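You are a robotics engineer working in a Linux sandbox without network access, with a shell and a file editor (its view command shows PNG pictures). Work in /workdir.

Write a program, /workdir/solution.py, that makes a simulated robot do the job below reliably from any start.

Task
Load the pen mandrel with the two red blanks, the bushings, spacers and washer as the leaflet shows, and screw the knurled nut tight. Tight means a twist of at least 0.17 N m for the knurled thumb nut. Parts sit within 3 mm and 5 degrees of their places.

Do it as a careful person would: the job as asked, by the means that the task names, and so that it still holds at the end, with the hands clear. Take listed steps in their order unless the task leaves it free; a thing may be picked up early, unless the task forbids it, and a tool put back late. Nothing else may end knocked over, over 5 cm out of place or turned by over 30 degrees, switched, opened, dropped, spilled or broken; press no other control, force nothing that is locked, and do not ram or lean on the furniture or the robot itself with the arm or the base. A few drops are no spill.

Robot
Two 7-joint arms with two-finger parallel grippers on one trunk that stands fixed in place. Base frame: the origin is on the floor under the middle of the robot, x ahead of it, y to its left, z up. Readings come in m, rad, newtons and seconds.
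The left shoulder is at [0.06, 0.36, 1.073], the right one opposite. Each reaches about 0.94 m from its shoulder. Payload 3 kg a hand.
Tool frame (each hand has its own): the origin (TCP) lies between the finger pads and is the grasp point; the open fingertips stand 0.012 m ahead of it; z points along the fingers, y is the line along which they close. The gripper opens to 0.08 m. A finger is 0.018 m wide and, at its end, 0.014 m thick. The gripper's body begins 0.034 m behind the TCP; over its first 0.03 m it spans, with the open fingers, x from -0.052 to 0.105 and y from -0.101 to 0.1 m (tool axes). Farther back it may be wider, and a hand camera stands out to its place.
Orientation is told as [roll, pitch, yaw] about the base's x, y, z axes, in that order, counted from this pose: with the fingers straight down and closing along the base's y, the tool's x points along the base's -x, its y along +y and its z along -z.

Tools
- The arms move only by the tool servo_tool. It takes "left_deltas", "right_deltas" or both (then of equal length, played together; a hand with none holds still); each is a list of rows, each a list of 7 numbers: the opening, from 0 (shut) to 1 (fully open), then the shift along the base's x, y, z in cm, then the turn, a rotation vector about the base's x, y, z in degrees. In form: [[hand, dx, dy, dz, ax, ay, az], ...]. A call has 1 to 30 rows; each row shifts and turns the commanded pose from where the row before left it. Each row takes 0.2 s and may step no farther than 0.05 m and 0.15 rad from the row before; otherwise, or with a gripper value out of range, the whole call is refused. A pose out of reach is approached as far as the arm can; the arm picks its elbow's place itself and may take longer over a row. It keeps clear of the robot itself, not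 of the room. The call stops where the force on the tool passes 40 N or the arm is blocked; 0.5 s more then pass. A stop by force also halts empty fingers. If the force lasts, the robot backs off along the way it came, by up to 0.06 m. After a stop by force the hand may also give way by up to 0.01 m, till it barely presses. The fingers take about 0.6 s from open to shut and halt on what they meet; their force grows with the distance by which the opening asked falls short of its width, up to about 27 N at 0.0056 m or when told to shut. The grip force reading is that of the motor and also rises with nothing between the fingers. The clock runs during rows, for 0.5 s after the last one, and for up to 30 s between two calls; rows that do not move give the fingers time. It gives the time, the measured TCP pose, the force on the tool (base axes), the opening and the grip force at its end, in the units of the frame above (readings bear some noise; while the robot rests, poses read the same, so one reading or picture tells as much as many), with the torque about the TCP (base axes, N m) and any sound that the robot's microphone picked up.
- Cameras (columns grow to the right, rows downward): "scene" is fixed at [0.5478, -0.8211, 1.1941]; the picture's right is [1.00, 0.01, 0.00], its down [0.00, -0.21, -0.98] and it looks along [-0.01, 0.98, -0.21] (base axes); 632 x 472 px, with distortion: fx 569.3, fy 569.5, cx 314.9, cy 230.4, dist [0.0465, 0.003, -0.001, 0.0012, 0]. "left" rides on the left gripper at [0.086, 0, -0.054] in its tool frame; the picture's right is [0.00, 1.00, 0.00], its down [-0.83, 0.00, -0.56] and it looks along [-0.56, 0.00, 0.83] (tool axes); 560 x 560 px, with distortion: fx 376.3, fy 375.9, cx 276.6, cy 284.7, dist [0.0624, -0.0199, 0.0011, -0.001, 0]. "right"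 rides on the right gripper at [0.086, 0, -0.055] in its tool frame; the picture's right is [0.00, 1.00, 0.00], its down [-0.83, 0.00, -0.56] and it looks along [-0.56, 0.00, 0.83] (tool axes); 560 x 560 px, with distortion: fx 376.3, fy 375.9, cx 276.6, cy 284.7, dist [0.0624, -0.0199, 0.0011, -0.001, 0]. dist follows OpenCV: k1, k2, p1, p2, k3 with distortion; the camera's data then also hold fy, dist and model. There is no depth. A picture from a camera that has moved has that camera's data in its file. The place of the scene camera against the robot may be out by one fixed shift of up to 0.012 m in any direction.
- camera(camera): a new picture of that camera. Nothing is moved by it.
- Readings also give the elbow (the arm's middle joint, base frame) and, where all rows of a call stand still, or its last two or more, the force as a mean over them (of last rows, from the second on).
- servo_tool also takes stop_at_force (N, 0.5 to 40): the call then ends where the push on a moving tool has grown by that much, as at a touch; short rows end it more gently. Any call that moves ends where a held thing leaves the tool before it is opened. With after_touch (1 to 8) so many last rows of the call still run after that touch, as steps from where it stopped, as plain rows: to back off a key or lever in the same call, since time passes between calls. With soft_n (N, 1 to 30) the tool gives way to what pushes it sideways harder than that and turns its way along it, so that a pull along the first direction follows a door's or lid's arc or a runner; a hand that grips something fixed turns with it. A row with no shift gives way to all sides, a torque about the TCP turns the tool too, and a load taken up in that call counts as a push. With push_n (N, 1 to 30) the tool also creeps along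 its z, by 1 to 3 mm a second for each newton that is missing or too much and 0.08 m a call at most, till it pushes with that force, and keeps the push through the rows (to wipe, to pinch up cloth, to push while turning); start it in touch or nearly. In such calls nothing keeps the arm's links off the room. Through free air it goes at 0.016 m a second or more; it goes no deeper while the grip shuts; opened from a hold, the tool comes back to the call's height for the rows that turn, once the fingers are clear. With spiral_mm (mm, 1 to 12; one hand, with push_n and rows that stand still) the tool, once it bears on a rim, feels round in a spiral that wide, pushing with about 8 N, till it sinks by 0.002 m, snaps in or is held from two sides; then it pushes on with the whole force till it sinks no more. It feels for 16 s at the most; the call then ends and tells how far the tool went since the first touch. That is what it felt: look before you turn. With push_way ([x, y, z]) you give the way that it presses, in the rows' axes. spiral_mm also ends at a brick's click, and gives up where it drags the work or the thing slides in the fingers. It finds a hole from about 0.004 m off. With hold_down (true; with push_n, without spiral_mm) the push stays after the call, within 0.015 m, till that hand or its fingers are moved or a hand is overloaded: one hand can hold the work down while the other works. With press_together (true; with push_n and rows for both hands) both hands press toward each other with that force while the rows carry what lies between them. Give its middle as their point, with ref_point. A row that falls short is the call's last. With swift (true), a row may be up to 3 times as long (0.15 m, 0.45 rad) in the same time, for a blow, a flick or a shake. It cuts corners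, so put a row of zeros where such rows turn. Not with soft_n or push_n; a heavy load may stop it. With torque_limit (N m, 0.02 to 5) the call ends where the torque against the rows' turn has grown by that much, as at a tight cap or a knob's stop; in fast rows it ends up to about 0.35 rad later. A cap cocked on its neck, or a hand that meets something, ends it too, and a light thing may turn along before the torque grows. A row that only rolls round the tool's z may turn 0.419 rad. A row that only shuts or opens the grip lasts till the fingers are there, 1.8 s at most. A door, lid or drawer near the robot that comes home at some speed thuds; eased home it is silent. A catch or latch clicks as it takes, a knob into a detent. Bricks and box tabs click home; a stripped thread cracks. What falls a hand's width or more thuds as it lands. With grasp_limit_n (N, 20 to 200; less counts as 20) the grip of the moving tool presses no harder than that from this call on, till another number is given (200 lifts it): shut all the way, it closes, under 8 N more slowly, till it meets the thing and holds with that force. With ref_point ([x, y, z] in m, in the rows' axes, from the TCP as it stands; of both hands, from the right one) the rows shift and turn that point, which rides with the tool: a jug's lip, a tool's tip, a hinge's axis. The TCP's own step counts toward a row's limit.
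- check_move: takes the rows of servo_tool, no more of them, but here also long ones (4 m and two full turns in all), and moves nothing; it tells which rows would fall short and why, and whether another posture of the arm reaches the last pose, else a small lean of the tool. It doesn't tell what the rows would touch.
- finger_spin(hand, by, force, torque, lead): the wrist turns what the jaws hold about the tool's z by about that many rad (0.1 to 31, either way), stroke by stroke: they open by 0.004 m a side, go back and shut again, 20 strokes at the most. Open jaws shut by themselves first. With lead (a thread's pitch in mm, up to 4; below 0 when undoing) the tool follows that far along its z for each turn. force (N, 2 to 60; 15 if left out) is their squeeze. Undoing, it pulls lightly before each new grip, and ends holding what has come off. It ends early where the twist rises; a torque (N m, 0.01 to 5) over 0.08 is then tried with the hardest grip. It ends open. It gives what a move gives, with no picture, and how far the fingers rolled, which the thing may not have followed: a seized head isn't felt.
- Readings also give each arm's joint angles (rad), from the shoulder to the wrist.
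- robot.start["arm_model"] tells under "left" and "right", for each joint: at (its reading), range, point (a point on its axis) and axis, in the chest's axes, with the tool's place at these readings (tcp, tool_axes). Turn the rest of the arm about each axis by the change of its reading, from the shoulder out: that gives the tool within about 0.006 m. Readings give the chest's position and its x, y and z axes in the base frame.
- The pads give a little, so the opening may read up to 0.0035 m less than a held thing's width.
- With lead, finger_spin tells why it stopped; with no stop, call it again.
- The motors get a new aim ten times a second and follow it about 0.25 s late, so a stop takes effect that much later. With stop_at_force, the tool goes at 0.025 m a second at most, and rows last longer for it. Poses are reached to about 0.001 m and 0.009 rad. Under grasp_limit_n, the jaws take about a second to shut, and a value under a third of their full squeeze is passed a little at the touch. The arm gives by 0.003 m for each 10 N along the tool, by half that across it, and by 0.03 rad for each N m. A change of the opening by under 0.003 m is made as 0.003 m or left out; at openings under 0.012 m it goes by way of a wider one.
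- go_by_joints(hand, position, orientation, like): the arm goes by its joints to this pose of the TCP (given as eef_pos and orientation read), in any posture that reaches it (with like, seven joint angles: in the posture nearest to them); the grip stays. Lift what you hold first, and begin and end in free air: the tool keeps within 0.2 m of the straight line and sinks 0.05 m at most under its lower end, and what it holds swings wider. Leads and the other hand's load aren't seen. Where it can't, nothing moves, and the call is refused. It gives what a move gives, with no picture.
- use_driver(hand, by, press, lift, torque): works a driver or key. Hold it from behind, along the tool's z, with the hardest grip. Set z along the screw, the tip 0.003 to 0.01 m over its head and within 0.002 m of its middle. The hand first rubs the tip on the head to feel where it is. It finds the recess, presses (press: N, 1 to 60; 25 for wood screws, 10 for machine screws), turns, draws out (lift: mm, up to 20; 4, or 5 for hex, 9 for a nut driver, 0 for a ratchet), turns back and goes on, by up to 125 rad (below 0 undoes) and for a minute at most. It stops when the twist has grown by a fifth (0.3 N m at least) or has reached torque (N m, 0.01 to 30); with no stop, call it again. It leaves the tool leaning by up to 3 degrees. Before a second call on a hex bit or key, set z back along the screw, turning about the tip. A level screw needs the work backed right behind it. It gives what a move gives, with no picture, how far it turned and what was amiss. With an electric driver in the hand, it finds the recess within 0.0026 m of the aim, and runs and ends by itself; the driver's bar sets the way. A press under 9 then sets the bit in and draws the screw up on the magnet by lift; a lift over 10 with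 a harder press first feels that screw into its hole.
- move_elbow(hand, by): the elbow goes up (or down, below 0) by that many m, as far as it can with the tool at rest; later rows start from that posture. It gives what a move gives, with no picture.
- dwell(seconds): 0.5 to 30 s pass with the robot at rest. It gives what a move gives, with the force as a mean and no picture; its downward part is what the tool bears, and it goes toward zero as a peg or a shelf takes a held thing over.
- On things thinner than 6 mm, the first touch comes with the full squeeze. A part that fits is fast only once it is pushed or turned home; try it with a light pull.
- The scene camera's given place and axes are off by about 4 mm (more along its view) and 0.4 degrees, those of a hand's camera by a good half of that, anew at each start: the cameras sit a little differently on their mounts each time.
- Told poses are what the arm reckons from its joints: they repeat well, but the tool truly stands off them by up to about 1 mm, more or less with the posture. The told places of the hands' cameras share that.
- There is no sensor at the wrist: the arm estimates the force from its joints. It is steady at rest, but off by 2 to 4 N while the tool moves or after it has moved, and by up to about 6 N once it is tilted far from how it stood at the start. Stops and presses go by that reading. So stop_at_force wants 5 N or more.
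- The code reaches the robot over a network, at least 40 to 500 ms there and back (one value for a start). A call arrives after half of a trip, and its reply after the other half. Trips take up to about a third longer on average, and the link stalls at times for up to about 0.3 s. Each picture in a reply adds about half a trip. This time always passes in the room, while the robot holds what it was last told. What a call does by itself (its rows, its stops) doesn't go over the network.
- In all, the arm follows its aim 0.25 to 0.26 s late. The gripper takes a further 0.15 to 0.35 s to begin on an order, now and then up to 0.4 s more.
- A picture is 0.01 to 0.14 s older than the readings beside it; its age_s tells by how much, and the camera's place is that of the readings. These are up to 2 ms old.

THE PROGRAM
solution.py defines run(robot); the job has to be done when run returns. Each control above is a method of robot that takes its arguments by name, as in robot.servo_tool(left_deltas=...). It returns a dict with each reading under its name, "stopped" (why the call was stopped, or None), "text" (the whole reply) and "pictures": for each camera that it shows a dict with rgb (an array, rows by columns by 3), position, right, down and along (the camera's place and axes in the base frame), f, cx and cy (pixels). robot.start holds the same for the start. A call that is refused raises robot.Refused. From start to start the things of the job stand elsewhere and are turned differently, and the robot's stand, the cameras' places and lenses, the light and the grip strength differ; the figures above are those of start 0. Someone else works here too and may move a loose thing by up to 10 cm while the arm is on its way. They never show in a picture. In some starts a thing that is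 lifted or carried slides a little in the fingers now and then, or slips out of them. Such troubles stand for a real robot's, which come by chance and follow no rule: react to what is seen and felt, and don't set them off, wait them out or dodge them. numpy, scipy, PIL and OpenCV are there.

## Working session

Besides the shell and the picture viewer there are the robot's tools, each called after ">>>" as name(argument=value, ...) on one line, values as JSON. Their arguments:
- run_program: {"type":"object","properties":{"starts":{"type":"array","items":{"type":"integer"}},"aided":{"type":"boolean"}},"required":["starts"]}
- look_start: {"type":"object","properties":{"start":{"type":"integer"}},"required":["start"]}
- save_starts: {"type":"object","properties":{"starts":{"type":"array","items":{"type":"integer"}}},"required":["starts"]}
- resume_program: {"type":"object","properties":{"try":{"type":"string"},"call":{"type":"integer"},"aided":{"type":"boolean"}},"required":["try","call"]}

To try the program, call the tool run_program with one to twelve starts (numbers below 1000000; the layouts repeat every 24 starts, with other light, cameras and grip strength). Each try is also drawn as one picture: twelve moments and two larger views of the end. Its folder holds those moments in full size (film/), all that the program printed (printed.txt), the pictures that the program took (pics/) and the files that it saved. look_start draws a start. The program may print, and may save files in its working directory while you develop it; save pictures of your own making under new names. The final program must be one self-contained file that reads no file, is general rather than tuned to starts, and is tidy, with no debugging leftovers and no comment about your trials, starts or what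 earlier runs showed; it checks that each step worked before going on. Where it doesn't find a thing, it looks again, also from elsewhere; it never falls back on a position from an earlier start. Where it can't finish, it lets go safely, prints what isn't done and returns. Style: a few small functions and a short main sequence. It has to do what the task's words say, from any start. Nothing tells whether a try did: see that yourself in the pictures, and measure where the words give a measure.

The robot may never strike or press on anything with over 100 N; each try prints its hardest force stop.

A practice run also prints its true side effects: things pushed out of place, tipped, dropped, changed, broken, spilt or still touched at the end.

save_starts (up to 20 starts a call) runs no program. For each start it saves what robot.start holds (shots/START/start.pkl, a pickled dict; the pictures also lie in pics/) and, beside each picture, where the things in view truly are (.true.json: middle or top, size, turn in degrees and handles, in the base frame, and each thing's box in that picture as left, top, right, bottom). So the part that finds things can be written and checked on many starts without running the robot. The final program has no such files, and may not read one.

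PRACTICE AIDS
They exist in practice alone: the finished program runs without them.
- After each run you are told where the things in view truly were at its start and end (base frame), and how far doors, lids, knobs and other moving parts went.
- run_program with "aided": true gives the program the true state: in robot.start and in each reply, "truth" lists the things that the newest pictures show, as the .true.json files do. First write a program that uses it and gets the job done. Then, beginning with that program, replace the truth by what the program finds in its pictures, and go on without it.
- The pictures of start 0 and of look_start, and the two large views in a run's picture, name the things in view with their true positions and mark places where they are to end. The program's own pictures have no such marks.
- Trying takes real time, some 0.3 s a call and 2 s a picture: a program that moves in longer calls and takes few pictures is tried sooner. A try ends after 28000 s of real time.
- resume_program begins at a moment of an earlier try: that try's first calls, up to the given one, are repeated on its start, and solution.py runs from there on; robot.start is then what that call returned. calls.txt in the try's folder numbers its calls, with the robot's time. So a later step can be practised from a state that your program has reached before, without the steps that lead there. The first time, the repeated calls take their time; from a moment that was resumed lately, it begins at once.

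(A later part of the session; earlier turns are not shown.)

```bash
cd /workdir && ls && wc -l dev/p*.py && cat dev/build.sh && cat dev/p1.py dev/p2.py
```

```text
__pycache__
dev
dev_v2
pics
runs
shots
solution.py
start0
tmp
  218 dev/p1.py
  109 dev/p2.py
  153 dev/p3.py
  213 dev/p4.py
  257 dev/p5.py
  206 dev/p6.py
 1156 total
#!/bin/bash
# build.sh [debug [skip]] [extra file]
cd /workdir; cat dev/p1.py dev/p2.py dev/p3.py dev/p4.py dev/p5.py dev/p6.py 2>/dev/null > dev/sol.py; cp dev/sol.py solution.py
if [ "$1" = debug ]; then cat dev/debug.py >> solution.py; [ "$2" = skip ] && echo "SKIP_SPIN = True" >> solution.py || echo "SKIP_SPIN = False" >> solution.py; [ -n "$3" ] && cat $3 >> solution.py; fi
python3 -m py_compile solution.py && wc -l solution.py
python3 dev/names.py
"""Load the pen mandrel in the leaflet's order and screw the thumb nut tight."""
import contextlib
import copy
import itertools
import re
from collections import namedtuple
from functools import cached_property

import cv2
import numpy as np
from scipy.spatial.transform import Rotation

Kind = namedtuple("Kind", "name colour width length")
SPACER = Kind("black spacer", "black", 0.013, 0.014)
STEEL = Kind("steel bushing", "grey", 0.012, 0.012)
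WASHER = Kind("white washer", "white", 0.017, 0.009)
BRASS = Kind("brass bushing", "brass", 0.014, 0.012)
NUT = Kind("thumb nut", "brass", 0.024, 0.016)
LONG = Kind("long blank", "red", 0.020, 0.052)
SHORT = Kind("short blank", "red", 0.020, 0.038)
ORDER = [SPACER, STEEL, LONG, BRASS, SHORT, STEEL, SPACER, WASHER, NUT]
LYING = np.pi / 2

BENCH = 0.80                     # height of the bench top
COLLAR = BENCH + 0.040           # where the first part comes to rest
TIP = BENCH + 0.215              # top of the shaft
NUT_RUN = 0.006                  # from where the nut meets the thread down to the full stack
PITCH = 1.0                      # of the thread, in mm
TIGHT, TWIST = 0.19, 0.24        # N m: what counts as tight, with a margin, and what the wrist aims for
BLOCK = (0.070, 0.110, 0.025)    # the mandrel's wooden foot: depth, width, height
LEAFLET = (0.179, 0.420, 0.241)  # the leaflet's leaning face: depth, width, height
WORKPLACE = 0.43                 # the hands stay this near the shaft; farther out stand other things
UP = np.array([0.0, 0.0, 1.0])

OPEN = 0.08                      # the gripper's full opening
FINGERTIP = 0.012                # how far the fingertips stand ahead of the TCP
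ARM_LENGTH = 0.713               # from shoulder to wrist, with the elbow not quite straight
HEADROOM = 0.04                  # extra height for moves by the joints, which do not run straight

CELL = 0.002                     # top-down maps of all that the arms can reach
GRID = np.stack(np.meshgrid(np.arange(0.1, 1.1, CELL), np.arange(-0.65, 0.65, CELL), indexing="ij"), -1)


# ---------------------------------------------------------------- geometry

def turn(axis, angle):
    """Rotation matrices about a base axis, for one angle or an array of them."""
    angle = np.asarray(angle, float)
    return Rotation.from_euler(axis, angle.reshape(-1, 1)).as_matrix().reshape(angle.shape + (3, 3))


def placed(points, origin, yaw):
    """A model's points, set at each of n origins and yaws."""
    flat = points.reshape(-1, 3) @ turn("z", yaw).transpose(0, 2, 1) + origin[:, None]
    return flat.reshape((len(origin),) + points.shape)


def at_height(xy, z):
    return np.concatenate([xy[..., :2], np.full(xy.shape[:-1] + (1,), z)], -1)


def segments(corners, pieces=1):
    """A chain of corners, cut into short segments (n, 2, 3)."""
    corners = np.asarray(corners, float)
    chains = np.linspace(corners[:-1], corners[1:], pieces + 1, axis=1)
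    return np.stack([chains[:, :-1], chains[:, 1:]], 2).reshape(-1, 2, 3)


def lattice(*ranges):
    return np.array(list(itertools.product(*ranges)), float)


def best_of(score, tries):
    scores = np.concatenate([score(tries[i:i + 1000]) for i in range(0, len(tries), 1000)])
    return tries[scores.argmax()], scores.max()


def climb(score, start, steps, halvings=4):
    """Pattern search for the nearest peak of a score that rates many tries at once."""
    pattern = lattice(*[(0, -1, 1) if step else (0,) for step in steps]) * steps
    for _ in range(60):
        best, value = best_of(score, start + pattern)
        if np.array_equal(best, start):
            pattern, halvings = pattern / 2, halvings - 1
            if halvings < 0:
                break
        start = best
    return best, value


def ramp(value, low, high):
    return np.clip((value - low) / (high - low), 0, 1)


# ---------------------------------------------------------------- pictures

def sample(image, uv):
    """Bilinear samples of an image; NaN outside it."""
    flat = uv.reshape(-1, uv.shape[-2], 2).astype(np.float32)
    values = cv2.remap(image, flat, None, cv2.INTER_LINEAR, borderValue=(np.nan,) * 4)
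    return values.reshape(uv.shape[:-1] + image.shape[2:])


class View:
    """An undistorted picture with its camera's pose.

    shift (camera axes) corrects the camera's told place; tint is the bench's log colour in this camera.
    hidden marks the pixels that are of no use: at first those of the open gripper.
    """

    def __init__(self, picture, shift=(0, 0, 0), tint=(0, 0, 0)):
        self.picture, self.tint = picture, np.float32(tint)
        self.lens = np.array([[picture["f"], 0, picture["cx"]],
                              [0, picture.get("fy", picture["f"]), picture["cy"]], [0, 0, 1]])
        left, _, right = np.linalg.svd(np.array([picture[k] for k in ("right", "down", "along")]).T)
        self.axes = left @ right
        self.position = picture["position"] + self.axes @ shift
        maps = cv2.initUndistortRectifyMap(self.lens, np.array(picture.get("dist", np.zeros(5))), None,
                                           self.lens, picture["rgb"].shape[1::-1], cv2.CV_32FC1)
        self.rgb = cv2.remap(picture["rgb"], *maps, cv2.INTER_CUBIC, borderMode=cv2.BORDER_REPLICATE)
        self.blurred, self.hidden = {}, np.zeros(self.rgb.shape[:2], np.uint8)
        rows, columns = self.hidden.shape
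        self.hidden[:12] = 1
        self.hidden[int(0.66 * rows):, np.r_[:int(0.29 * columns), int(0.70 * columns):columns]] = 1

    def project(self, points):
        local = (points - self.position) @ (self.axes @ self.lens.T)
        return local[..., :2] / np.maximum(local[..., 2:], 1e-6)

    def smooth(self, blur):
        if blur not in self.blurred:
            self.blurred[blur] = cv2.GaussianBlur(self.rgb.astype(np.float32) / 255, (0, 0), blur)
        return self.blurred[blur]

    def steps(self, edges, image, pixels):
        """The change of an image across each projected segment."""
        ends = self.project(edges)
        middle, along = ends.mean(-2), ends[..., 1, :] - ends[..., 0, :]
        across = along[..., ::-1] * (pixels, -pixels) / (np.linalg.norm(along, axis=-1, keepdims=True) + 1e-9)
        return np.nan_to_num(sample(image, middle + across) - sample(image, middle - across))

    def contrast(self, edges, blur):
        return np.sqrt(np.linalg.norm(self.steps(edges, self.smooth(blur), blur), axis=-1))

    def darker_inside(self, edges, blur):
        return np.tanh(6 * self.steps(edges, self.smooth(blur), blur).mean(-1)).mean(-1)

    def against_wood(self, blur):
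        """Log red, green and blue, balanced so that the bench would be grey."""
        return (np.log(self.smooth(blur) + 0.02) - self.tint).transpose(2, 0, 1)

    @cached_property
    def woody(self):
        """How much each pixel has the warm hue of wood, from 0 to 1."""
        red, _, blue = self.against_wood(2)
        return ramp(red - blue, -0.19, -0.09)

    @cached_property
    def materials(self):
        """How much each pixel looks like each of the parts' colours, from 0 to 1."""
        r, g, b = self.against_wood(1)
        plain = (np.abs(r - b) < 0.12).astype(np.float32)
        light = g - (cv2.blur(g * plain, (71, 71)) - 0.0005) / (cv2.blur(plain, (71, 71)) + 0.001)
        red = ramp(r - g - np.maximum(g - b, 0), 0.15, 0.45)
        brass = ramp(g - b, 0.25, 0.5)
        black = ramp(light, -0.65, -0.95) * ramp(r - b, 0.1, -0.05)
        grey = np.maximum(ramp(r - b, -0.08, -0.24), black)
        return dict(red=red, brass=brass, grey=grey, black=black, white=grey * ramp(light, -0.25, 0.0))

    def hide(self, points):
        """Marks the pixels of a convex body, given by many points on it."""
        uv = self.project(points[(points - self.position) @ self.axes[:, 2] > 0.02])
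        if len(uv):
            cv2.fillConvexPoly(self.hidden, cv2.convexHull(uv.round().astype(np.int32)), 1)

    def masked(self, image):
        return np.where(self.hidden, np.nan, image).astype(np.float32)

    def sees(self, point):
        return np.isfinite(sample(self.masked(self.woody), self.project(point + ring(0.006, 0, 4)))).all()

    def from_above(self, image, z):
        """One of this view's images laid on the level plane at height z, cell by cell of GRID."""
        plane = np.array([[0, CELL, GRID[0, 0, 0]], [CELL, 0, GRID[0, 0, 1]], [0, 0, z]])
        plane[:, 2] -= self.position
        flat = cv2.warpPerspective(image, self.lens @ self.axes.T @ plane, GRID.shape[1::-1],
                                   flags=cv2.INTER_LINEAR | cv2.WARP_INVERSE_MAP, borderValue=(np.nan,) * 4)
        flat[GRID @ self.axes[:2, 2] + z * self.axes[2, 2] < self.position @ self.axes[:, 2]] = np.nan
        return flat


def pad_outline(opening):
    """The two dark finger pads' outlines as the hand's camera sees them, in the tool frame."""
    near, far, top, end = 0.00845, -0.00845, -0.00585, 0.00965
    pad = np.concatenate([segments([(near, 0.0005, end), (near, 0.0094, end), (near, 0.0094, top)], 8),
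                          segments([(near, 0.008, top), (far, 0.008, top), (far, 0.0005, top)], 8)])
    pad[..., 1] += opening / 2
    return np.concatenate([pad, (pad * (1, -1, 1))[:, ::-1]])


def camera_shift(shots):
    """How far a hand camera sits off its told place, from where it sees its own finger pads."""
    def score(blur):
        return lambda shifts: sum(view.darker_inside(pads - (shifts @ view.axes.T)[:, None, None], blur)
                                  for view, pads in shots) / len(shots)
    across = np.arange(-0.008, 0.0081, 0.001)
    shift, _ = best_of(score(3), lattice(across, across * 1.25, across[::2] * 1.5))
    shift, _ = climb(score(3), shift, [0.0005] * 3, 1)
    return climb(score(1), shift, [0.0002] * 3)[0]


def wood_tint(views):
    """The log colour of the bench: the warmer of the two kinds of light surface in these views."""
    colours = np.concatenate([view.against_wood(2)[:, ::6, ::6].reshape(3, -1).T for view in views])
    colours = colours[colours[:, 0] > np.percentile(colours[:, 0], 40)]
    warmth = colours[:, 0] - colours[:, 2]
    wood = colours[warmth > np.percentile(warmth, [10, 92]) @ (0.35, 0.65)]
    return np.median(wood - wood.mean(1, keepdims=True), 0)


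# ---------------------------------------------------------------- the fixed things

def mean_seen(maps, doubt=0.0):
    """Mean over the views that see each cell; doubt counts as that many views that show nothing."""
    total = count = 0
    for one in maps:
        total, count = total + np.nan_to_num(one), count + np.isfinite(one)
    return (total / np.maximum(count + doubt, 1e-6)).astype(np.float32)


def ring(radius, z, count=24):
    angle = np.linspace(0, 2 * np.pi, count + 1)
    return np.stack([radius * np.cos(angle), radius * np.sin(angle), np.full(count + 1, z)], -1)


def rectangle(depth, width, z):
    return np.array([(1, 1, 2), (-1, 1, 2), (-1, -1, 2), (1, -1, 2), (1, 1, 2)]) * (depth, width, z) / 2


def outline_score(views, edges, blur):
    """Rates tries (x, y, z, yaw) of a rigid outline by the contrast along it."""
    def score(tries):
        world = placed(edges, tries[:, :3], tries[:, 3])
        return sum(view.contrast(world, blur).mean(-1) for view in views) / len(views)
    return score


def find_shaft(views):
    """Where a thin dark upright line stands in all views, or None."""
    def lines(view):
        light = np.log(view.smooth(1).mean(-1) + 0.02)
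        thin = view.masked(ramp(cv2.morphologyEx(light, cv2.MORPH_BLACKHAT, np.ones((17, 17))), 0.04, 0.2))
        levels = [view.from_above(thin, z) for z in np.linspace(COLLAR + 0.02, TIP - 0.005, 14)]
        return np.nansum(levels, 0), np.isfinite(levels).sum(0)
    total, count = np.sum([lines(view) for view in views], 0)
    wood = mean_seen(view.from_above(view.masked(view.woody), COLLAR - 0.012) for view in views)
    score = total / (count + 10) * cv2.blur(wood, (30, 30))
    return GRID.reshape(-1, 2)[score.argmax()] if score.max() > 0.4 else None


def find_leaflet(views, shaft):
    """The middle of the leaflet's lower edge and the heading along which it leans back, or None."""
    depth, width, height = LEAFLET
    woods = [view.masked(2 * view.woody - 1) for view in views]

    def paper_on_wood(margin):
        slope, along = np.array([depth, 0, height]) / np.hypot(depth, height), np.linspace(-0.2, 0.2, 16)
        face = [slope * up + (0, y, 0) for up in (margin, 0.1) for y in along]
        face += [slope * up + (0, y * (width / 2 - margin), 0) for up in (0.01, 0.02, 0.04, 0.06) for y in (-1, 1)]
        beside = [(-margin, y, 0) for y in along]
        beside += [slope * up + (0, y * (width / 2 + margin), 0) for up in (0, 0.01, 0.02, 0.04) for y in (-1, 1)]

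        def wood(points, tries):
            world = placed(np.array(points), tries[:, :3], tries[:, 3])
            return mean_seen(sample(image, view.project(world)) for view, image in zip(views, woods)).mean(-1)
        return lambda tries: wood(beside, tries) - wood(face, tries)

    tries = lattice(np.arange(0.03, 0.2, 0.01), np.arange(-0.3, 0.3, 0.015), [BENCH], np.radians(range(-120, 121, 3)))
    tries[:, :3] = np.einsum("nij,nj->ni", turn("z", tries[:, 3]), tries[:, :3]) + (*shaft, 0)
    pose, fit = best_of(paper_on_wood(0.012), tries)
    for margin in (0.006, 0.002):
        pose, _ = climb(paper_on_wood(margin), pose, (margin, margin, 0, 5 * margin), 1)
    return pose if fit > 1.2 else None


def find_bench(views, shaft, yaw):
    """Each cell's distance inside the wooden top: the rectangle round the shaft that holds most wood."""
    wood = mean_seen(view.from_above(view.masked(2 * view.woody - 1.2), BENCH) for view in views)
    bins = np.arange(0, 0.5, CELL)

    def edge(outward, band):
        gain = np.cumsum(np.histogram(outward[band], bins, weights=wood[band])[0])
        return bins[gain.argmax()] - outward, gain.max()

    def edges(angle):
        ahead, aside = np.moveaxis((GRID - shaft) @ turn("z", angle)[:2, :2], -1, 0)
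        front = edge(-ahead, np.hypot(ahead, aside) < 0.3)
        return [front] + [edge(way * aside, np.abs(ahead + 0.02) < 0.05) for way in (-1, 1)]

    best = max((edges(yaw + off) for off in np.radians(range(-12, 13))), key=lambda sides: sides[0][1])
    return np.min([inside for inside, _ in best], 0)


def fit_tip(views, shaft):
    """The middle of the shaft's chamfered end, from close views, and how well it fits."""
    body = np.concatenate([ring(0.0021, 0), ring(0.0029, -0.0015), ring(0.0029, -0.045)])

    def score(blur):
        edges = [silhouette(body, pose, view, 96) for view in views]

        def rate(tries):
            outlines = [(view, placed(edge, tries[:, :3], tries[:, 3])) for view, edge in zip(views, edges)]
            return np.mean([0.3 * view.darker_inside(outline, blur) + view.contrast(outline, blur).mean(-1)
                            for view, outline in outlines], 0)
        return rate
    pose, near = np.array([*shaft, TIP, 0]), np.arange(-0.005, 0.0051, 0.001)
    pose, _ = best_of(score(3), pose + lattice(near, near, [0], [0]))
    pose, fit = climb(score(1), pose, (0.0003, 0.0003, 0.0003, 0))
    return at_height(pose, TIP), fit


def fit_block(views, shaft, yaw):
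    """The yaw of the mandrel's foot, given roughly."""
    edges = segments(rectangle(*BLOCK), 16)
    tries = lattice(*zip(shaft), [BENCH], yaw + np.radians(range(-90, 90)))
    pose, _ = best_of(outline_score(views, edges, 2), tries)
    return climb(outline_score(views, edges, 1.5), pose, (0.0005, 0.0005, 0.0005, 0.005), 2)[0][3]
```

```bash
cd /workdir && cat dev/p3.py dev/p4.py
```

```text
# ---------------------------------------------------------------- the loose parts

class Part(namedtuple("Part", "kind pose lean")):
    """pose is the middle's x, y, z and the yaw; lean is 0 upright, LYING on its side, pi upside down."""

    def rims(self):
        """The edges round the part from its top down, before the yaw."""
        radius, half = self.kind.width / 2, self.kind.length / 2
        if self.kind.colour == "red":
            rims = [rectangle(2 * radius, 2 * radius, z) for z in (half, -half)]
        elif self.kind is NUT:
            rims = [ring(radius, half), ring(radius, half - 0.0105), ring(0.008, -half)]
        else:
            rims = [ring(radius, half), ring(radius, -half)]
        return np.array(rims) @ turn("y", self.lean).T

    @property
    def floor(self):
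        return self.pose[2] + self.rims()[..., 2].min()

    @property
    def axis(self):
        return turn("z", self.pose[3]) @ turn("y", self.lean) @ UP

    def rests_like(self, other):
        agreement = self.axis @ other.axis
        return (agreement if self.kind is NUT else abs(agreement)) > np.cos(0.2)

    def in_world(self, points):
        return placed(points, self.pose[None, :3], self.pose[3:])[0]

    def toward(self, view):
        return (view.position - self.pose[:3]) / np.linalg.norm(view.position - self.pose[:3])

    def facing(self, view):
        """1 if the camera looks straight at the part's top, -1 if at its foot."""
        return self.toward(view) @ self.axis

    def circle(self, view, radius):
        """A circle on the end that faces the camera."""
        return ring(radius, np.copysign(self.kind.length / 2, self.facing(view))) @ turn("y", self.lean).T

    def outlines(self, view):
        """The edge of what shows in the part's own colour, the silhouette, and the near end's rim and bore."""
        rims, ray = self.rims(), self.toward(view) @ turn("z", self.pose[3])
        face, coloured = rims[0 if self.facing(view) > 0 else -1], np.concatenate(rims)
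        if self.kind is STEEL:  # grey only where it mirrors the ceiling rather than the bench
            normals = coloured * (0, 1, 1) / (STEEL.width / 2)
            mirrored = 2 * (normals @ ray) * normals[:, 2] - ray[2]
            coloured = coloured[(mirrored > 0) & (normals @ ray > 0)] if self.lean else face
        return (silhouette(coloured, self.pose, view), silhouette(np.concatenate(rims), self.pose, view),
                np.concatenate([segments(face, 24 // (len(face) - 1)), segments(self.circle(view, 0.0035))]))

    def hollow(self, view):
        """Whether the bore shows darker than the face all round it, from -1 to 1; 0 if seen edge on."""
        bore, face = (sample(view.smooth(0.7), view.project(self.in_world(self.circle(view, radius)))).mean(-1)
                      for radius in (0.002, 0.0048))
        darker = np.nan_to_num(np.tanh(3 * np.log((face + 0.02) / (bore + 0.02))))
        return np.sort(darker)[:len(darker) // 2].mean() * ramp(abs(self.facing(view)), 0.25, 0.55)


def resting(kind, xy, yaw, lean, floor):
    part = Part(kind, np.array([*xy, 0, yaw]), lean)
    part.pose[2] = floor - part.floor
    return part


def silhouette(corners, pose, view, count=48):
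    """The outline of a convex body as this view sees it, in segments of even length."""
    uv = view.project(placed(corners, pose[None, :3], pose[3:])[0]).astype(np.float32)
    order = cv2.convexHull(uv, returnPoints=False).ravel()
    order = np.append(order, order[0])
    run = np.append(0, np.cumsum(np.linalg.norm(np.diff(uv[order], axis=0), axis=1)))
    return segments(np.stack([np.interp(np.linspace(0, run[-1], count + 1), run, c) for c in corners[order].T], -1))


def part_score(part, views, margin):
    """Rates poses near this one: the part's own colour inside its silhouette only, and contrast along its edges."""
    outlines = [part.outlines(view) for view in views]
    shades = [view.materials[part.kind.colour] for view in views]

    def score(tries):
        total = 0
        for view, shade, edges in zip(views, shades, outlines):
            pixels = max(1.0, margin * view.lens[0, 0] / np.linalg.norm(part.pose[:3] - view.position))
            coloured, edge, detail = (placed(e, tries[:, :3], tries[:, 3]) for e in edges)
            filled = -np.mean([view.steps(coloured, shade, pixels * k).mean(-1) for k in (0.5, 1, 1.5)], 0)
            sharp = view.contrast(edge, 1).mean(-1) + view.contrast(detail, 1).mean(-1)
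            total += filled + sharp * (0.3 if margin > 0.001 else 3)
        return total / len(views)
    return score


def fit_part(part, views, search=0.006):
    """The part as it stands in these views near its given place, and how well it fits (1 is good)."""
    turns = 0.1 if part.kind.colour == "red" or part.lean == LYING else 0
    near = np.arange(-search, search + 1e-6, 0.002)
    pose, _ = best_of(part_score(part, views, 0.002), part.pose + lattice(near, near, [0], [0]))
    for margin, step in ((0.002, 0.001), (0.0007, 0.0003)):
        part = part._replace(pose=pose)
        pose, _ = climb(part_score(part, views, margin), pose, (step, step, 0, turns * step * 1000), 2)
    part = part._replace(pose=pose)
    return part, part_score(part, views, 0.0015)(pose[None])[0] + 0.25 * np.mean([part.hollow(view) for view in views])


def best_fit(guesses, views, search):
    return max((fit_part(guess, views, search) for guess in guesses), key=lambda fit: fit[1])


def identify(kinds, xy, floor, views):
    """The best fit among these kinds, standing or lying, for what shows at xy."""
    guesses = []
    for kind in kinds:
        standing = range(0, 90, 30) if kind.colour == "red" else [0]
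        lying = range(0, 360 if kind is NUT else 180, 30)
        guesses += [resting(kind, xy, yaw, 0, floor) for yaw in np.radians(standing)]
        guesses += [resting(kind, xy, yaw, LYING, floor) for yaw in np.radians(lying)]
        guesses += [resting(kind, xy, 0, np.pi, floor)] * (kind is NUT)
    return best_fit(guesses, views, 0.004)


def spots(shade, inner, outer, allowed):
    """Cells where a shade fills the inner band of radii and not the outer one, best first."""
    radius = np.hypot(*np.mgrid[-10:11, -10:11]) * CELL
    bands = [((low <= radius) & (radius <= high)).astype(np.float32) for low, high in (inner, outer)]
    score = cv2.filter2D(shade, -1, bands[0] / bands[0].sum() - bands[1] / max(bands[1].sum(), 1))
    while (score * allowed).max() > 0.3:
        xy = GRID.reshape(-1, 2)[(score * allowed).argmax()]
        score[np.linalg.norm(GRID - xy, axis=-1) < 0.012] = 0
        yield xy


def find_parts(views, floor, allowed):
    """All parts that rest at this height within the allowed cells."""
    searches = [((LONG, SHORT), (0, 0.011), (1, 1)), ((NUT,), (0.006, 0.011), (0.016, 0.020)),
                ((BRASS,), (0, 0.006), (0.011, 0.015)), ((WASHER,), (0.003, 0.008), (0.012, 0.016)),
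                ((SPACER,), (0, 0.006), (0.011, 0.015)), ((STEEL,), (0, 0.005), (0.009, 0.013))]
    parts, allowed = [], allowed.copy()
    for kinds, inner, outer in searches:
        shade = mean_seen((v.from_above(v.masked(v.materials[kinds[0].colour]), floor + 0.01) for v in views), 0.1)
        for xy in spots(shade * shade if kinds[0] is LONG else shade, inner, outer, allowed):
            point = np.array([*xy, floor + 0.01])
            near = sorted((v for v in views if v.sees(point)), key=lambda v: np.linalg.norm(v.position - point))
            part, fit = identify(kinds, xy, floor, near[:4]) if near else (None, 0)
            if fit > 0.55:
                parts.append((fit, part))
                cells = (part.in_world(part.rims())[..., :2].reshape(-1, 2) - GRID[0, 0]) / CELL
                covered = cv2.fillConvexPoly(np.zeros(allowed.shape, np.uint8),
                                             cv2.convexHull(cells[:, ::-1].round().astype(np.int32)), 1)
                allowed &= cv2.dilate(covered, np.ones((5, 5))) == 0
    return parts


# ---------------------------------------------------------------- the arms
# A pose is the TCP's x, y, z, the heading in which the hand's camera looks, and the fingers' tilt toward it.

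class Setback(Exception):
    """A step did not work; it may be tried again."""


def tool_axes(heading, tilt):
    return turn("z", heading) @ turn("y", np.pi - tilt)


def raised(pose, by):
    return pose + np.multiply.outer(by, (0, 0, 1, 0, 0))


def clear_height(tilt):
    """The TCP's height at which a hand with this tilt passes over the shaft."""
    return TIP + 0.022 + np.maximum(0.015, 0.106 * np.sin(tilt) - 0.034 * np.cos(tilt))


class Arm:
    # Boxes (low corner, high corner, safety margin) round one half of the hand, and round the forearm.
    HAND = [((-0.022, 0, -0.060), (0.022, 0.102, -0.034), 0.003), ((-0.032, 0, -0.160), (0.032, 0.104, -0.060), 0.003),
            ((-0.052, 0, -0.092), (0.000, 0.018, -0.044), 0.002), ((0.000, 0, -0.110), (0.106, 0.018, -0.034), 0.002),
            ((-0.046, 0, -0.300), (0.046, 0.023, -0.095), 0.003), ((-0.040, 0, -0.300), (0.040, 0.046, -0.095), 0.001)]
    FOREARM = [((-0.052, -0.065, -0.053), (0.052, 0.125, 0.053), 0.008),
               ((0.000, 0.050, -0.035), (0.300, 0.115, 0.035), 0.008),
               ((0.130, -0.060, -0.060), (0.400, 0.100, 0.060), 0.008)]

    def __init__(self, robot, side):
        self.robot, self.side, self.inward = robot, side, 1 if side == "right" else -1
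        self.model = {key: np.array(value) for key, value in robot.start["arm_model"][side].items()}
        self.chest = np.array(robot.start["chest position"])
        self.shoulder = self.chest + self.model["point"][0]
        self.shift, self.tint, self.tip, self.opening = np.zeros(3), np.zeros(3), None, OPEN
        self.read(robot.start)
        _, pitch, yaw = robot.start[side + "_orientation"]
        self.attitude = np.array([yaw, -pitch])

    def read(self, reply):
        self.position = np.array(reply[self.side + "_eef_pos"])
        self.axes = Rotation.from_euler("xyz", reply[self.side + "_orientation"]).as_matrix() @ tool_axes(0, 0)
        self.joints = np.array(reply[self.side + "_joint angles"])
        self.width, self.stopped = reply[self.side + "_gripper_width"], reply["stopped"] or ""

    def call(self, control, **arguments):
        try:
            self.read(control(**arguments))
        except self.robot.Refused as why:
            raise Setback(why) from why

    @property
    def pose(self):
        return np.append(self.position, self.attitude)

    def bearing(self, point):
        return np.arctan2(point[..., 1] - self.shoulder[1], point[..., 0] - self.shoulder[0])

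    def headings(self, point, yaw, period):
        """The headings, yaw plus whole periods, that the wrist's range allows at this point."""
        headings = yaw + period * np.arange(-int(14 / period), int(14 / period) + 1)
        twist = np.degrees(headings - self.bearing(point)) * self.inward
        return headings[(-100 < twist) & (twist < 200)]

    def chain(self, joints):
        """For n postures: a point on each joint's axis, these axes, the TCP and the tool's axes."""
        turned, moved, points, pins = np.tile(np.eye(3), (len(joints), 1, 1)), self.chest, [], []
        for point, axis, angles in zip(self.model["point"], self.model["axis"], (joints - self.model["at"]).T):
            points.append(turned @ point + moved)
            pins.append(turned @ axis)
            turned = turned @ Rotation.from_rotvec(np.outer(angles, axis)).as_matrix()
            moved = points[-1] - turned @ point
        tool = turned @ self.model["tcp"] + moved, turned @ self.model["tool_axes"].T
        return np.stack(points, 1), np.stack(pins, 1), *tool

    def solve(self, poses, swivels=0.0, joints=None):
        """Postures for n poses, near given ones or with the elbow swung out so far, and which of them are valid."""
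        if joints is None:
            ahead, roll = self.bearing(poses) * self.inward, (self.bearing(poses) - poses[:, 3]) * self.inward
            joints = np.stack(np.broadcast_arrays(ahead - swivels, 0.5, swivels, 1.8, 0, 1.1, roll), 1)
        axes = tool_axes(poses[:, 3], poses[:, 4])
        for _ in range(20):
            points, pins, tcp, tool = self.chain(joints)
            miss = np.hstack([poses[:, :3] - tcp, 0.3 * Rotation.from_matrix(axes @ tool.swapaxes(1, 2)).as_rotvec()])
            rates = np.concatenate([np.cross(pins, tcp[:, None] - points), 0.3 * pins], 2)
            step = (rates @ np.linalg.solve(rates.swapaxes(1, 2) @ rates + 1e-4 * np.eye(6), miss[..., None]))[..., 0]
            joints = joints + step / np.maximum(1, np.abs(step).max(1, keepdims=True) / 0.25)
        low, high = self.model["range"].T
        inside = ((joints > low + 0.08) & (joints < high - 0.08)).all(1) & (joints[:, 3] > 0.66)
        return joints, inside & (np.abs(miss).max(1) < 0.0005)

    def within_reach(self, poses):
        """The poses, drawn toward the shoulder as far as the arm's length demands."""
        fingers = tool_axes(poses[..., 3], poses[..., 4])[..., 2]
        poses, outward = poses.copy(), turn("z", self.bearing(poses))[..., 0]
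        for _ in range(4):
            hub = poses[..., :3] - 0.207 * fingers - self.shoulder
            span = np.hypot((hub * fingers).sum(-1), np.linalg.norm(np.cross(hub, fingers), axis=-1) - 0.088)
            poses[..., :3] -= outward * np.maximum(span - ARM_LENGTH, 0)[..., None]
        return poses

    def above(self, poses, extra=0.0):
        """The poses, lifted clear of everything on the bench."""
        lift = np.maximum(clear_height(poses[..., 4]) + extra - poses[..., 2], 0)
        return self.within_reach(raised(poses, lift))

    def room(self, joints, opening, obstacles):
        """The least gap, beyond a safety margin, from hand and forearm to the obstacle points; -1 on the bench."""
        points, pins, tcp, tool = (value[0] for value in self.chain(joints[None]))
        jaw = opening / 2
        fingers = [((-0.009, jaw, -0.008), (0.009, jaw + 0.0145, FINGERTIP), 0.001),
                   ((-0.010, jaw, -0.016), (0.010, jaw + 0.0205, -0.008), 0.001),
                   ((-0.011, jaw, -0.034), (0.011, jaw + 0.0265, -0.016), 0.001)]
        wrist = np.stack([-pins[4], pins[5], np.cross(pins[4], pins[5])], 1) * self.inward
        gaps = []
        for boxes, origin, frame in ((fingers + self.HAND, tcp, tool), (fingers + self.HAND, tcp, tool * (1, -1, 1)),
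                                     (self.FOREARM, points[5], wrist)):
            local = (obstacles - origin) @ frame
            for low, high, margin in boxes:
                middle, half = np.add(high, low) / 2, np.subtract(high, low) / 2
                if origin[2] + frame[2] @ middle - np.abs(frame[2]) @ half < BENCH + margin:
                    return -1
                outside = np.maximum(np.abs(local - middle) - half, 0)
                gaps.append(np.sqrt(np.einsum("ij,ij->i", outside, outside).min()) - margin)
        return min(gaps)

    def play(self, steps, **options):
        """Runs rows of shifts (m) and turns (rad); True if nothing stopped them."""
        rows = [[self.opening / OPEN, *(np.repeat([100, 180 / np.pi], 3) * step).tolist()] for step in steps]
        for first in range(0, len(rows), 30):
            self.call(self.robot.servo_tool, **{self.side + "_deltas": rows[first:first + 30]}, **options)
            if self.stopped:
                return False
        return True

    def try_move(self, *aims, step=0.04, **guard):
        """Straight moves through these poses, as far as the arm reaches; True if nothing hindered them."""
        path = [self.pose]
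        for aim in aims:
            change = aim - path[-1]
            count = int(max(np.linalg.norm(change[:3]) / step, np.linalg.norm(change[3:]) / 0.125)) + 1
            path += list(np.linspace(path[-1], aim, count + 1)[1:])
        path = [self.pose, *self.within_reach(np.array(path[1:]))]
        axes = [self.axes] + [tool_axes(*pose[3:]) for pose in path[1:]]
        steps = []
        for shift, before, after in zip(np.diff(path, axis=0)[:, :3], axes, axes[1:]):
            twist = Rotation.from_matrix(after @ before.T).as_rotvec()
            pieces = int(max(np.linalg.norm(shift) / 0.048, np.linalg.norm(twist) / 0.145)) + 1
            steps += [np.append(shift, twist) / pieces] * pieces
        free = self.play(steps + [np.zeros(6)], **guard)
        if np.linalg.norm(axes[-1] - self.axes) > 0.05:
            path = [min(path[::-1], key=lambda pose: np.linalg.norm(tool_axes(*pose[3:]) - self.axes))]
            free = False
        self.attitude, short = path[-1][3:], path[-1][:3] - self.position
        if free and guard and np.linalg.norm(short) > 0.003:  # held up short of a stop: leave off pressing
            self.play([np.append(-short, np.zeros(3))])
        return free and np.linalg.norm(short) < 0.008

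    def move(self, *aims, **how):
        if not self.try_move(*aims, **how):
            raise Setback(f"the {self.side} hand did not get to its aim: {self.stopped or 'out of reach'}")

    def rise(self, extra=0.0):
        """Up and out from among the things on the bench."""
        top = self.above(self.pose, extra)
        if top[2] > self.position[2] + 0.004:
            self.move(raised(self.pose, min(0.1, top[2] - self.position[2])), top, step=0.025)

    def go(self, pose, joints=None):
        """Over the top of everything to a high pose, where the arm then takes the posture planned for it."""
        self.rise(HEADROOM + max(0, clear_height(pose[4]) - clear_height(self.attitude[1])))
        self.try_move(pose)
        joints = self.solve(pose[None])[0][0] if joints is None else joints
        orientation = Rotation.from_matrix(tool_axes(*pose[3:]) @ tool_axes(0, 0).T).as_euler("xyz")
        stages = int(np.abs(joints - self.joints).max() / 0.7 + 0.9)
        for like in np.linspace(self.joints, joints, stages + 1)[1:]:
            if not self.stopped:
                self.call(self.robot.go_by_joints, hand=self.side, position=pose[:3].tolist(),
                          orientation=orientation.tolist(), like=like.tolist())
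                self.attitude = pose[3:]
        if self.stopped:
            raise Setback(f"the {self.side} arm was stopped: {self.stopped}")

    def park(self):
        home = np.array([0.36, -0.62 * self.inward, 1.16, 0, 0])
        if np.linalg.norm(self.pose - home) > 0.02:
            self.go(home)

    def set_opening(self, opening):
        self.opening = opening
        self.play([np.zeros(6)] * 2)

    def screw(self):
        """Turns the nut between the upright fingers by up to five turns. Gives the twist at which it stalled, or 0."""
        roll = self.joints[6]
        self.call(self.robot.finger_spin, hand=self.side, by=31, force=60, lead=PITCH, torque=TWIST)
        self.attitude = self.attitude + ((roll - self.joints[6]) * self.inward, 0)
        if "torque asked for" in self.stopped:
            return TWIST
        told = re.search(r"([\d.]+) N m", self.stopped)
        return float(told[1]) if told else 0.0

    def holds(self):
        return self.opening == 0 and self.width > 0.006

    def look(self):
        return View(self.robot.camera(camera=self.side)["pictures"][self.side], self.shift, self.tint)

    def look_from(self, pose):
        self.move(pose)
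        return self.look()
```

```bash
cd /workdir && cat dev/p5.py
```

```text
# ---------------------------------------------------------------- what stands where

class Scene:
    """The fixed things, the loose parts and what is on the shaft so far."""

    def __init__(self, arms):
        self.arms, self.parts, self.loaded, self.surveys = arms, [], [], 0
        self.shaft = self.leaflet = self.yaw = self.inside = None
        self.lookouts, self.failed_grips = {}, []
        self.watcher = self.stack_views = None

    def stack_top(self):
        return COLLAR + sum(kind.length for kind in self.loaded)

    def call_up(self, arm, pose, opening, joints=None):
        """Parks the other arm and brings this hand high over a pose."""
        for other in self.arms:
            if other is not arm:
                other.park()
        arm.go(arm.above(pose, HEADROOM), joints)
        if arm.opening != opening:
            arm.set_opening(opening)

    def survey(self):
        """Pictures of the whole work place from both hands, each time from slightly other places."""
        nudge = 0.03 * np.array([np.sin(2 * self.surveys), np.sin(4.5 * self.surveys), 0, 0, 0])
        views = []
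        for arm in self.arms:
            poses = [nudge + (x, -y * arm.inward, 1.15, 0, -0.26)
                     for x, y in ((0.45, 0.1), (0.67, 0.1), (0.67, 0.3), (0.43, 0.33))]
            self.call_up(arm, poses[0], OPEN)
            shots = [(arm.look_from(arm.within_reach(pose)), pad_outline(arm.width) @ arm.axes.T + arm.position)
                     for pose in poses]
            if not self.surveys:
                arm.shift, arm.tint = camera_shift(shots), wood_tint([view for view, _ in shots])
            views += [View(view.picture, arm.shift, arm.tint) for view, _ in shots]
        self.surveys += 1
        return views

    def explore(self):
        views = []
        for _ in range(3):
            views += self.survey()
            self.shaft = find_shaft(views)
            self.leaflet = None if self.shaft is None else find_leaflet(views, self.shaft)
            if self.leaflet is not None and any([self.measure_mandrel(arm) for arm in self.arms[::-1]]):
                self.inside = find_bench(views, self.shaft, self.yaw)
                return self.list_parts(views)
        raise Setback("the mandrel and its leaflet were not found within reach")

    def measure_mandrel(self, arm):
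        """Each arm that reaches the shaft finds its tip for itself, which cancels that arm's own errors."""
        for tilt, swing in ((0, 0.9), (0.2, 0.7), (0.35, 0.55), (0.45, 0.45)):
            headings = arm.bearing(self.shaft) + np.linspace(-swing, swing, 4)
            poses = lattice(*zip(self.shaft), [TIP + 0.007], headings, [tilt])
            if arm.solve(raised(poses, 0.015))[1].all():
                break
        else:
            return False
        self.call_up(arm, poses[0], OPEN)
        views = [arm.look_from(pose) for pose in poses]
        tip, fit = fit_tip(views, self.shaft)
        if fit > 0.3:
            arm.tip, self.lookouts[arm] = tip, poses[1:3]
            if self.watcher is None or not tilt:
                self.watcher, self.stack_views = arm, views[1:3]
                self.shaft, self.yaw = tip[:2], fit_block(views, tip[:2], self.leaflet[3])
        return fit > 0.3

    def look_at_stack(self):
        """Two views down along the shaft, always from the same poses."""
        poses = self.lookouts[self.watcher]
        self.call_up(self.watcher, poses[0], OPEN)
        self.stack_views = [self.watcher.look_from(pose) for pose in poses]
        return self.stack_views

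    def from_block(self, xy):
        """The level distance to the mandrel's foot; below zero on it."""
        return (np.abs((xy - self.shaft) @ turn("z", self.yaw)[:2, :2]) - np.array(BLOCK[:2]) / 2).max(-1)

    def from_leaflet(self, xy):
        back, aside = np.moveaxis((xy - self.leaflet[:2]) @ turn("z", self.leaflet[3])[:2, :2], -1, 0)
        return np.maximum(-back, np.minimum(np.abs(aside) - LEAFLET[1] / 2 - 0.005, 0.25 - back))

    def leaflet_points(self):
        face = lattice(np.linspace(0, 1, 30), np.linspace(-0.5, 0.5, 42))[:, [0, 1, 0]] * LEAFLET
        sole = lattice(np.linspace(0, 0.225, 30), (-LEAFLET[1] / 2, LEAFLET[1] / 2), [0.002])
        return np.concatenate([face, sole]) @ turn("z", self.leaflet[3]).T + self.leaflet[:3]

    def block_points(self):
        block = lattice(np.linspace(-0.5, 0.5, 12), np.linspace(-0.5, 0.5, 18), (0.5, 1)) * BLOCK
        return block @ turn("z", self.yaw).T + (*self.shaft, BENCH)

    def stack_points(self):
        rings = [ring(0.003, z, 6) for z in np.linspace(COLLAR, TIP, 25)]
        rings += [segments(rectangle(0.022, 0.022, z), 2)[:, 0] for z in np.linspace(COLLAR, self.stack_top(), 16)]
        return np.concatenate(rings) @ turn("z", self.yaw).T + (*self.shaft, 0)

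    def list_parts(self, views):
        """Finds the parts that are still to be loaded, on the mandrel's foot and on the bench round it."""
        out = np.linalg.norm(GRID - self.shaft, axis=-1)
        on_block, on_bench = self.from_block(GRID) < 0, (self.inside > 0.003) & (self.from_leaflet(GRID) > 0.001)
        for view, points in itertools.product(views, (self.leaflet_points(), self.stack_points())):
            view.hide(points)
        found = find_parts(views, BENCH + BLOCK[2], on_block & (out > 0.016))
        for view in views:
            view.hide(self.block_points())
        found += find_parts(views, BENCH, on_bench & ~on_block & (out < WORKPLACE))
        self.parts, wanted = [], ORDER[len(self.loaded):]
        for _, part in sorted(found, key=lambda pair: -pair[0]):
            if part.kind in wanted:
                wanted.remove(part.kind)
                self.parts.append(part)

    def forget(self, part):
        self.parts = [other for other in self.parts if other is not part]

    def obstacles(self, spared=None):
        """Points on everything that a hand could meet, but for the spared part."""
        points = [self.leaflet_points(), self.block_points(), self.stack_points()]
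        for part in self.parts:
            if part is not spared:
                points.append(part.in_world(np.linspace(part.rims()[0], part.rims()[-1], 4)).reshape(-1, 3))
        return np.concatenate(points)

    def in_sight(self, part, view):
        offsets = self.obstacles(part) - part.pose[:3]
        between = offsets[offsets @ part.toward(view) > 0.005]
        return (np.linalg.norm(np.cross(between, part.toward(view)), axis=1) > 0.005).all()


# ---------------------------------------------------------------- planning

Way = namedtuple("Way", "arm pose joints opening merit")  # joints: the posture in which to begin, high over the pose
AMPLE = 0.012  # more room than this is worth no more effort
SLACK = 0.009  # how much wider than a part the jaws open
TILTS = {0: np.radians([0, 10, -10, 20, -20, -30, -40]), LYING: np.radians([-40, -30, -48, -20, -10, 0]), np.pi: []}


def best_way(arm, poses, efforts, opening, obstacles):
    """The pose and elbow with the most room on the way down, less 1 mm for each unit of effort; or None."""
    swivels = np.repeat([0.0, 0.7, -0.7, 1.3], len(poses))
    poses, efforts = np.tile(poses, (4, 1)), 0.001 * (np.tile(efforts, 4) + 2 * np.abs(swivels))
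    joints, valid = arm.solve(poses, swivels)
    if not valid.any():
        return None
    poses, efforts, postures, valid = poses[valid], efforts[valid], [joints[valid]], True
    for share in (0.08, 0.22, 0.42, 0.65, 1):
        waypoints = arm.within_reach(raised(poses, share * (arm.above(poses, HEADROOM) - poses)[:, 2]))
        joints, reached = arm.solve(waypoints, joints=postures[-1])
        postures, valid = postures + [joints], valid & reached
    best = None
    for i in sorted(np.flatnonzero(valid), key=lambda i: efforts[i]):
        room, least = AMPLE, best.merit + efforts[i] if best else 0
        for joints in postures[:-1]:
            room = min(room, arm.room(joints[i], opening, obstacles)) if room > least else room
        if room > least:
            best = Way(arm, poses[i], postures[-1][i], opening, room - efforts[i])
    return best


def roomiest(ways):
    return max(filter(None, ways), key=lambda way: way.merit, default=None)


def grip_pose(part, heading, tilt, offset=(0, 0)):
    """Where the TCP goes to hold a resting part: well down on it, but with the fingertips clear of the ground."""
    lowest = part.floor + 0.0016 + FINGERTIP * np.cos(tilt) + 0.009 * abs(np.sin(tilt))
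    x, y, z = part.pose[:3] + turn("z", heading) @ (*offset, 0)
    return np.array([x, y, max(lowest, 2 * z - part.floor - 0.014), heading, tilt])


def way_to_part(scene, arm, part, tilt, period=None, offset=(0, 0), askew=0.0):
    """The best grip with this tilt, or None. Grips like those that have failed here count as much effort.

    Where room is short, offset (ahead, aside) moves the hand off the part's middle and askew turns it off its axis.
    """
    period = period or (np.pi if part.lean == LYING else np.pi / 2 if part.kind.colour == "red" else np.radians(10))
    headings = arm.headings(part.pose, part.pose[3] + askew, period)
    span = part.kind.width * abs(np.cos(askew)) + part.kind.length * abs(np.sin(askew)) + 2 * abs(offset[1])
    if not len(headings) or span + SLACK > OPEN:
        return None
    poses = np.array([grip_pose(part, heading, tilt, offset) for heading in headings])
    efforts = np.abs(headings - arm.bearing(part.pose)) + 4 * np.linalg.norm(arm.position - part.pose[:3])
    efforts += 30 * max(0, part.pose[1] * arm.inward - 0.15)
    efforts += sum(8 * np.exp(-np.linalg.norm((poses - way.pose) * (60, 60, 0, 1, 1), axis=1))
                   for way in scene.failed_grips if way.arm is arm)
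    return best_way(arm, poses, efforts, span + SLACK, scene.obstacles(part))


def way_to_shaft(scene, arm, height, tilt, roll, yaw=0.0, period=np.pi / 12):
    """The best pose with the shaft between the fingers, headed near roll from the arm's own direction; or None."""
    poses = lattice(*zip(arm.tip[:2]), [height], arm.headings(arm.tip, yaw, period), [tilt])
    efforts = 2 * np.abs(poses[:, 3] - arm.bearing(arm.tip) - roll) + 4 * np.linalg.norm(arm.position - arm.tip)
    return best_way(arm, poses, efforts, 0.045, scene.obstacles())


def plan_loading(scene, parts):
    """A part, a grip on it and the way to stand it upright over the shaft in that same grip; or None."""
    plan, merit = None, -np.inf
    for part in parts:
        period = 2 * np.pi if part.lean and part.kind is NUT else None
        faces = (scene.yaw, np.pi / 2) if part.kind.colour == "red" else ()
        for (rank, tilt), arm in itertools.product(enumerate(TILTS[part.lean]), scene.lookouts):
            needed = merit + 0.002 * rank
            grip = needed < AMPLE - 0.001 and way_to_part(scene, arm, part, tilt, period)
            if grip and grip.merit > needed:
                roll = 0 if part.lean else grip.pose[3] - arm.bearing(grip.pose)
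                goal = way_to_shaft(scene, arm, TIP + part.kind.length, tilt + part.lean, roll, *faces)
                if goal:
                    plan, merit = (part, grip, goal, None), grip.merit - 0.002 * rank
    return plan


def free_places(scene, near):
    """Open places on the bench round the mandrel, best first."""
    cells, inside = GRID[::16, ::16].reshape(-1, 2), scene.inside[::16, ::16].ravel()
    gaps = [inside - 0.02, scene.from_block(cells), scene.from_leaflet(cells)]
    gaps += [np.linalg.norm(cells - part.pose[:2], axis=1) - part.kind.length / 2 for part in scene.parts]
    gap = np.min(gaps, 0)
    merit = np.minimum(gap, 0.06) - 0.08 * np.linalg.norm(cells - near, axis=1)
    return [cells[i] for i in np.argsort(-merit) if gap[i] > 0.022 and np.linalg.norm(cells[i] - scene.shaft) < 0.33]


def way_to_bench(scene, part, grip):
    """A way to set the part down where it can be loaded from, and how it will rest there; or None.

    An upside-down nut is set down on its side.
    """
    scene, arm, tumbles = copy.copy(scene), grip.arm, part.lean == np.pi
    scene.forget(part)
    for xy, swing in itertools.product(free_places(scene, part.pose[:2])[:20], range(4 if part.lean else 1)):
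        headings = arm.headings(xy, grip.pose[3] + swing * np.pi / 4, np.pi if part.lean else np.pi / 6)
        there = resting(part.kind, xy, 0, min(part.lean, LYING), BENCH)
        poses = np.array([grip_pose(there, heading, -0.86 if tumbles else grip.pose[4]) for heading in headings])
        goal = best_way(arm, poses, np.abs(headings - grip.pose[3]), grip.opening, scene.obstacles())
        if goal:
            there.pose[3] = goal.pose[3] + (np.pi if tumbles else part.pose[3] - grip.pose[3])
            plan = plan_loading(scene, [there])
            if plan and plan[1].merit > 0:
                return goal, there
    return None


def plan_shift(scene, parts):
    """For parts that can't be loaded from where they are: one of them, a grip, a way to set it down, its new rest."""
    for aside, ahead, part in itertools.product((0, 0.024, -0.024), (0, -0.005, 0.005, -0.009, 0.009), parts):
        angles = np.radians([0, 90, 22, -22, 68, -68, 45, -45] if part.lean == LYING else [0])
        tilts = np.radians([22, 12, 0] if part.lean == np.pi else [0, -10, 10, -25, 20, -40])
        for askew, tilt, arm in itertools.product(angles, tilts, scene.arms):
            grip = way_to_part(scene, arm, part, tilt, None, (ahead, aside), askew)
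            landing = grip and way_to_bench(scene, part, grip)
            if landing:
                return part, grip, *landing
    raise Setback(f"no hand has room to take the {parts[0].kind.name}")
```

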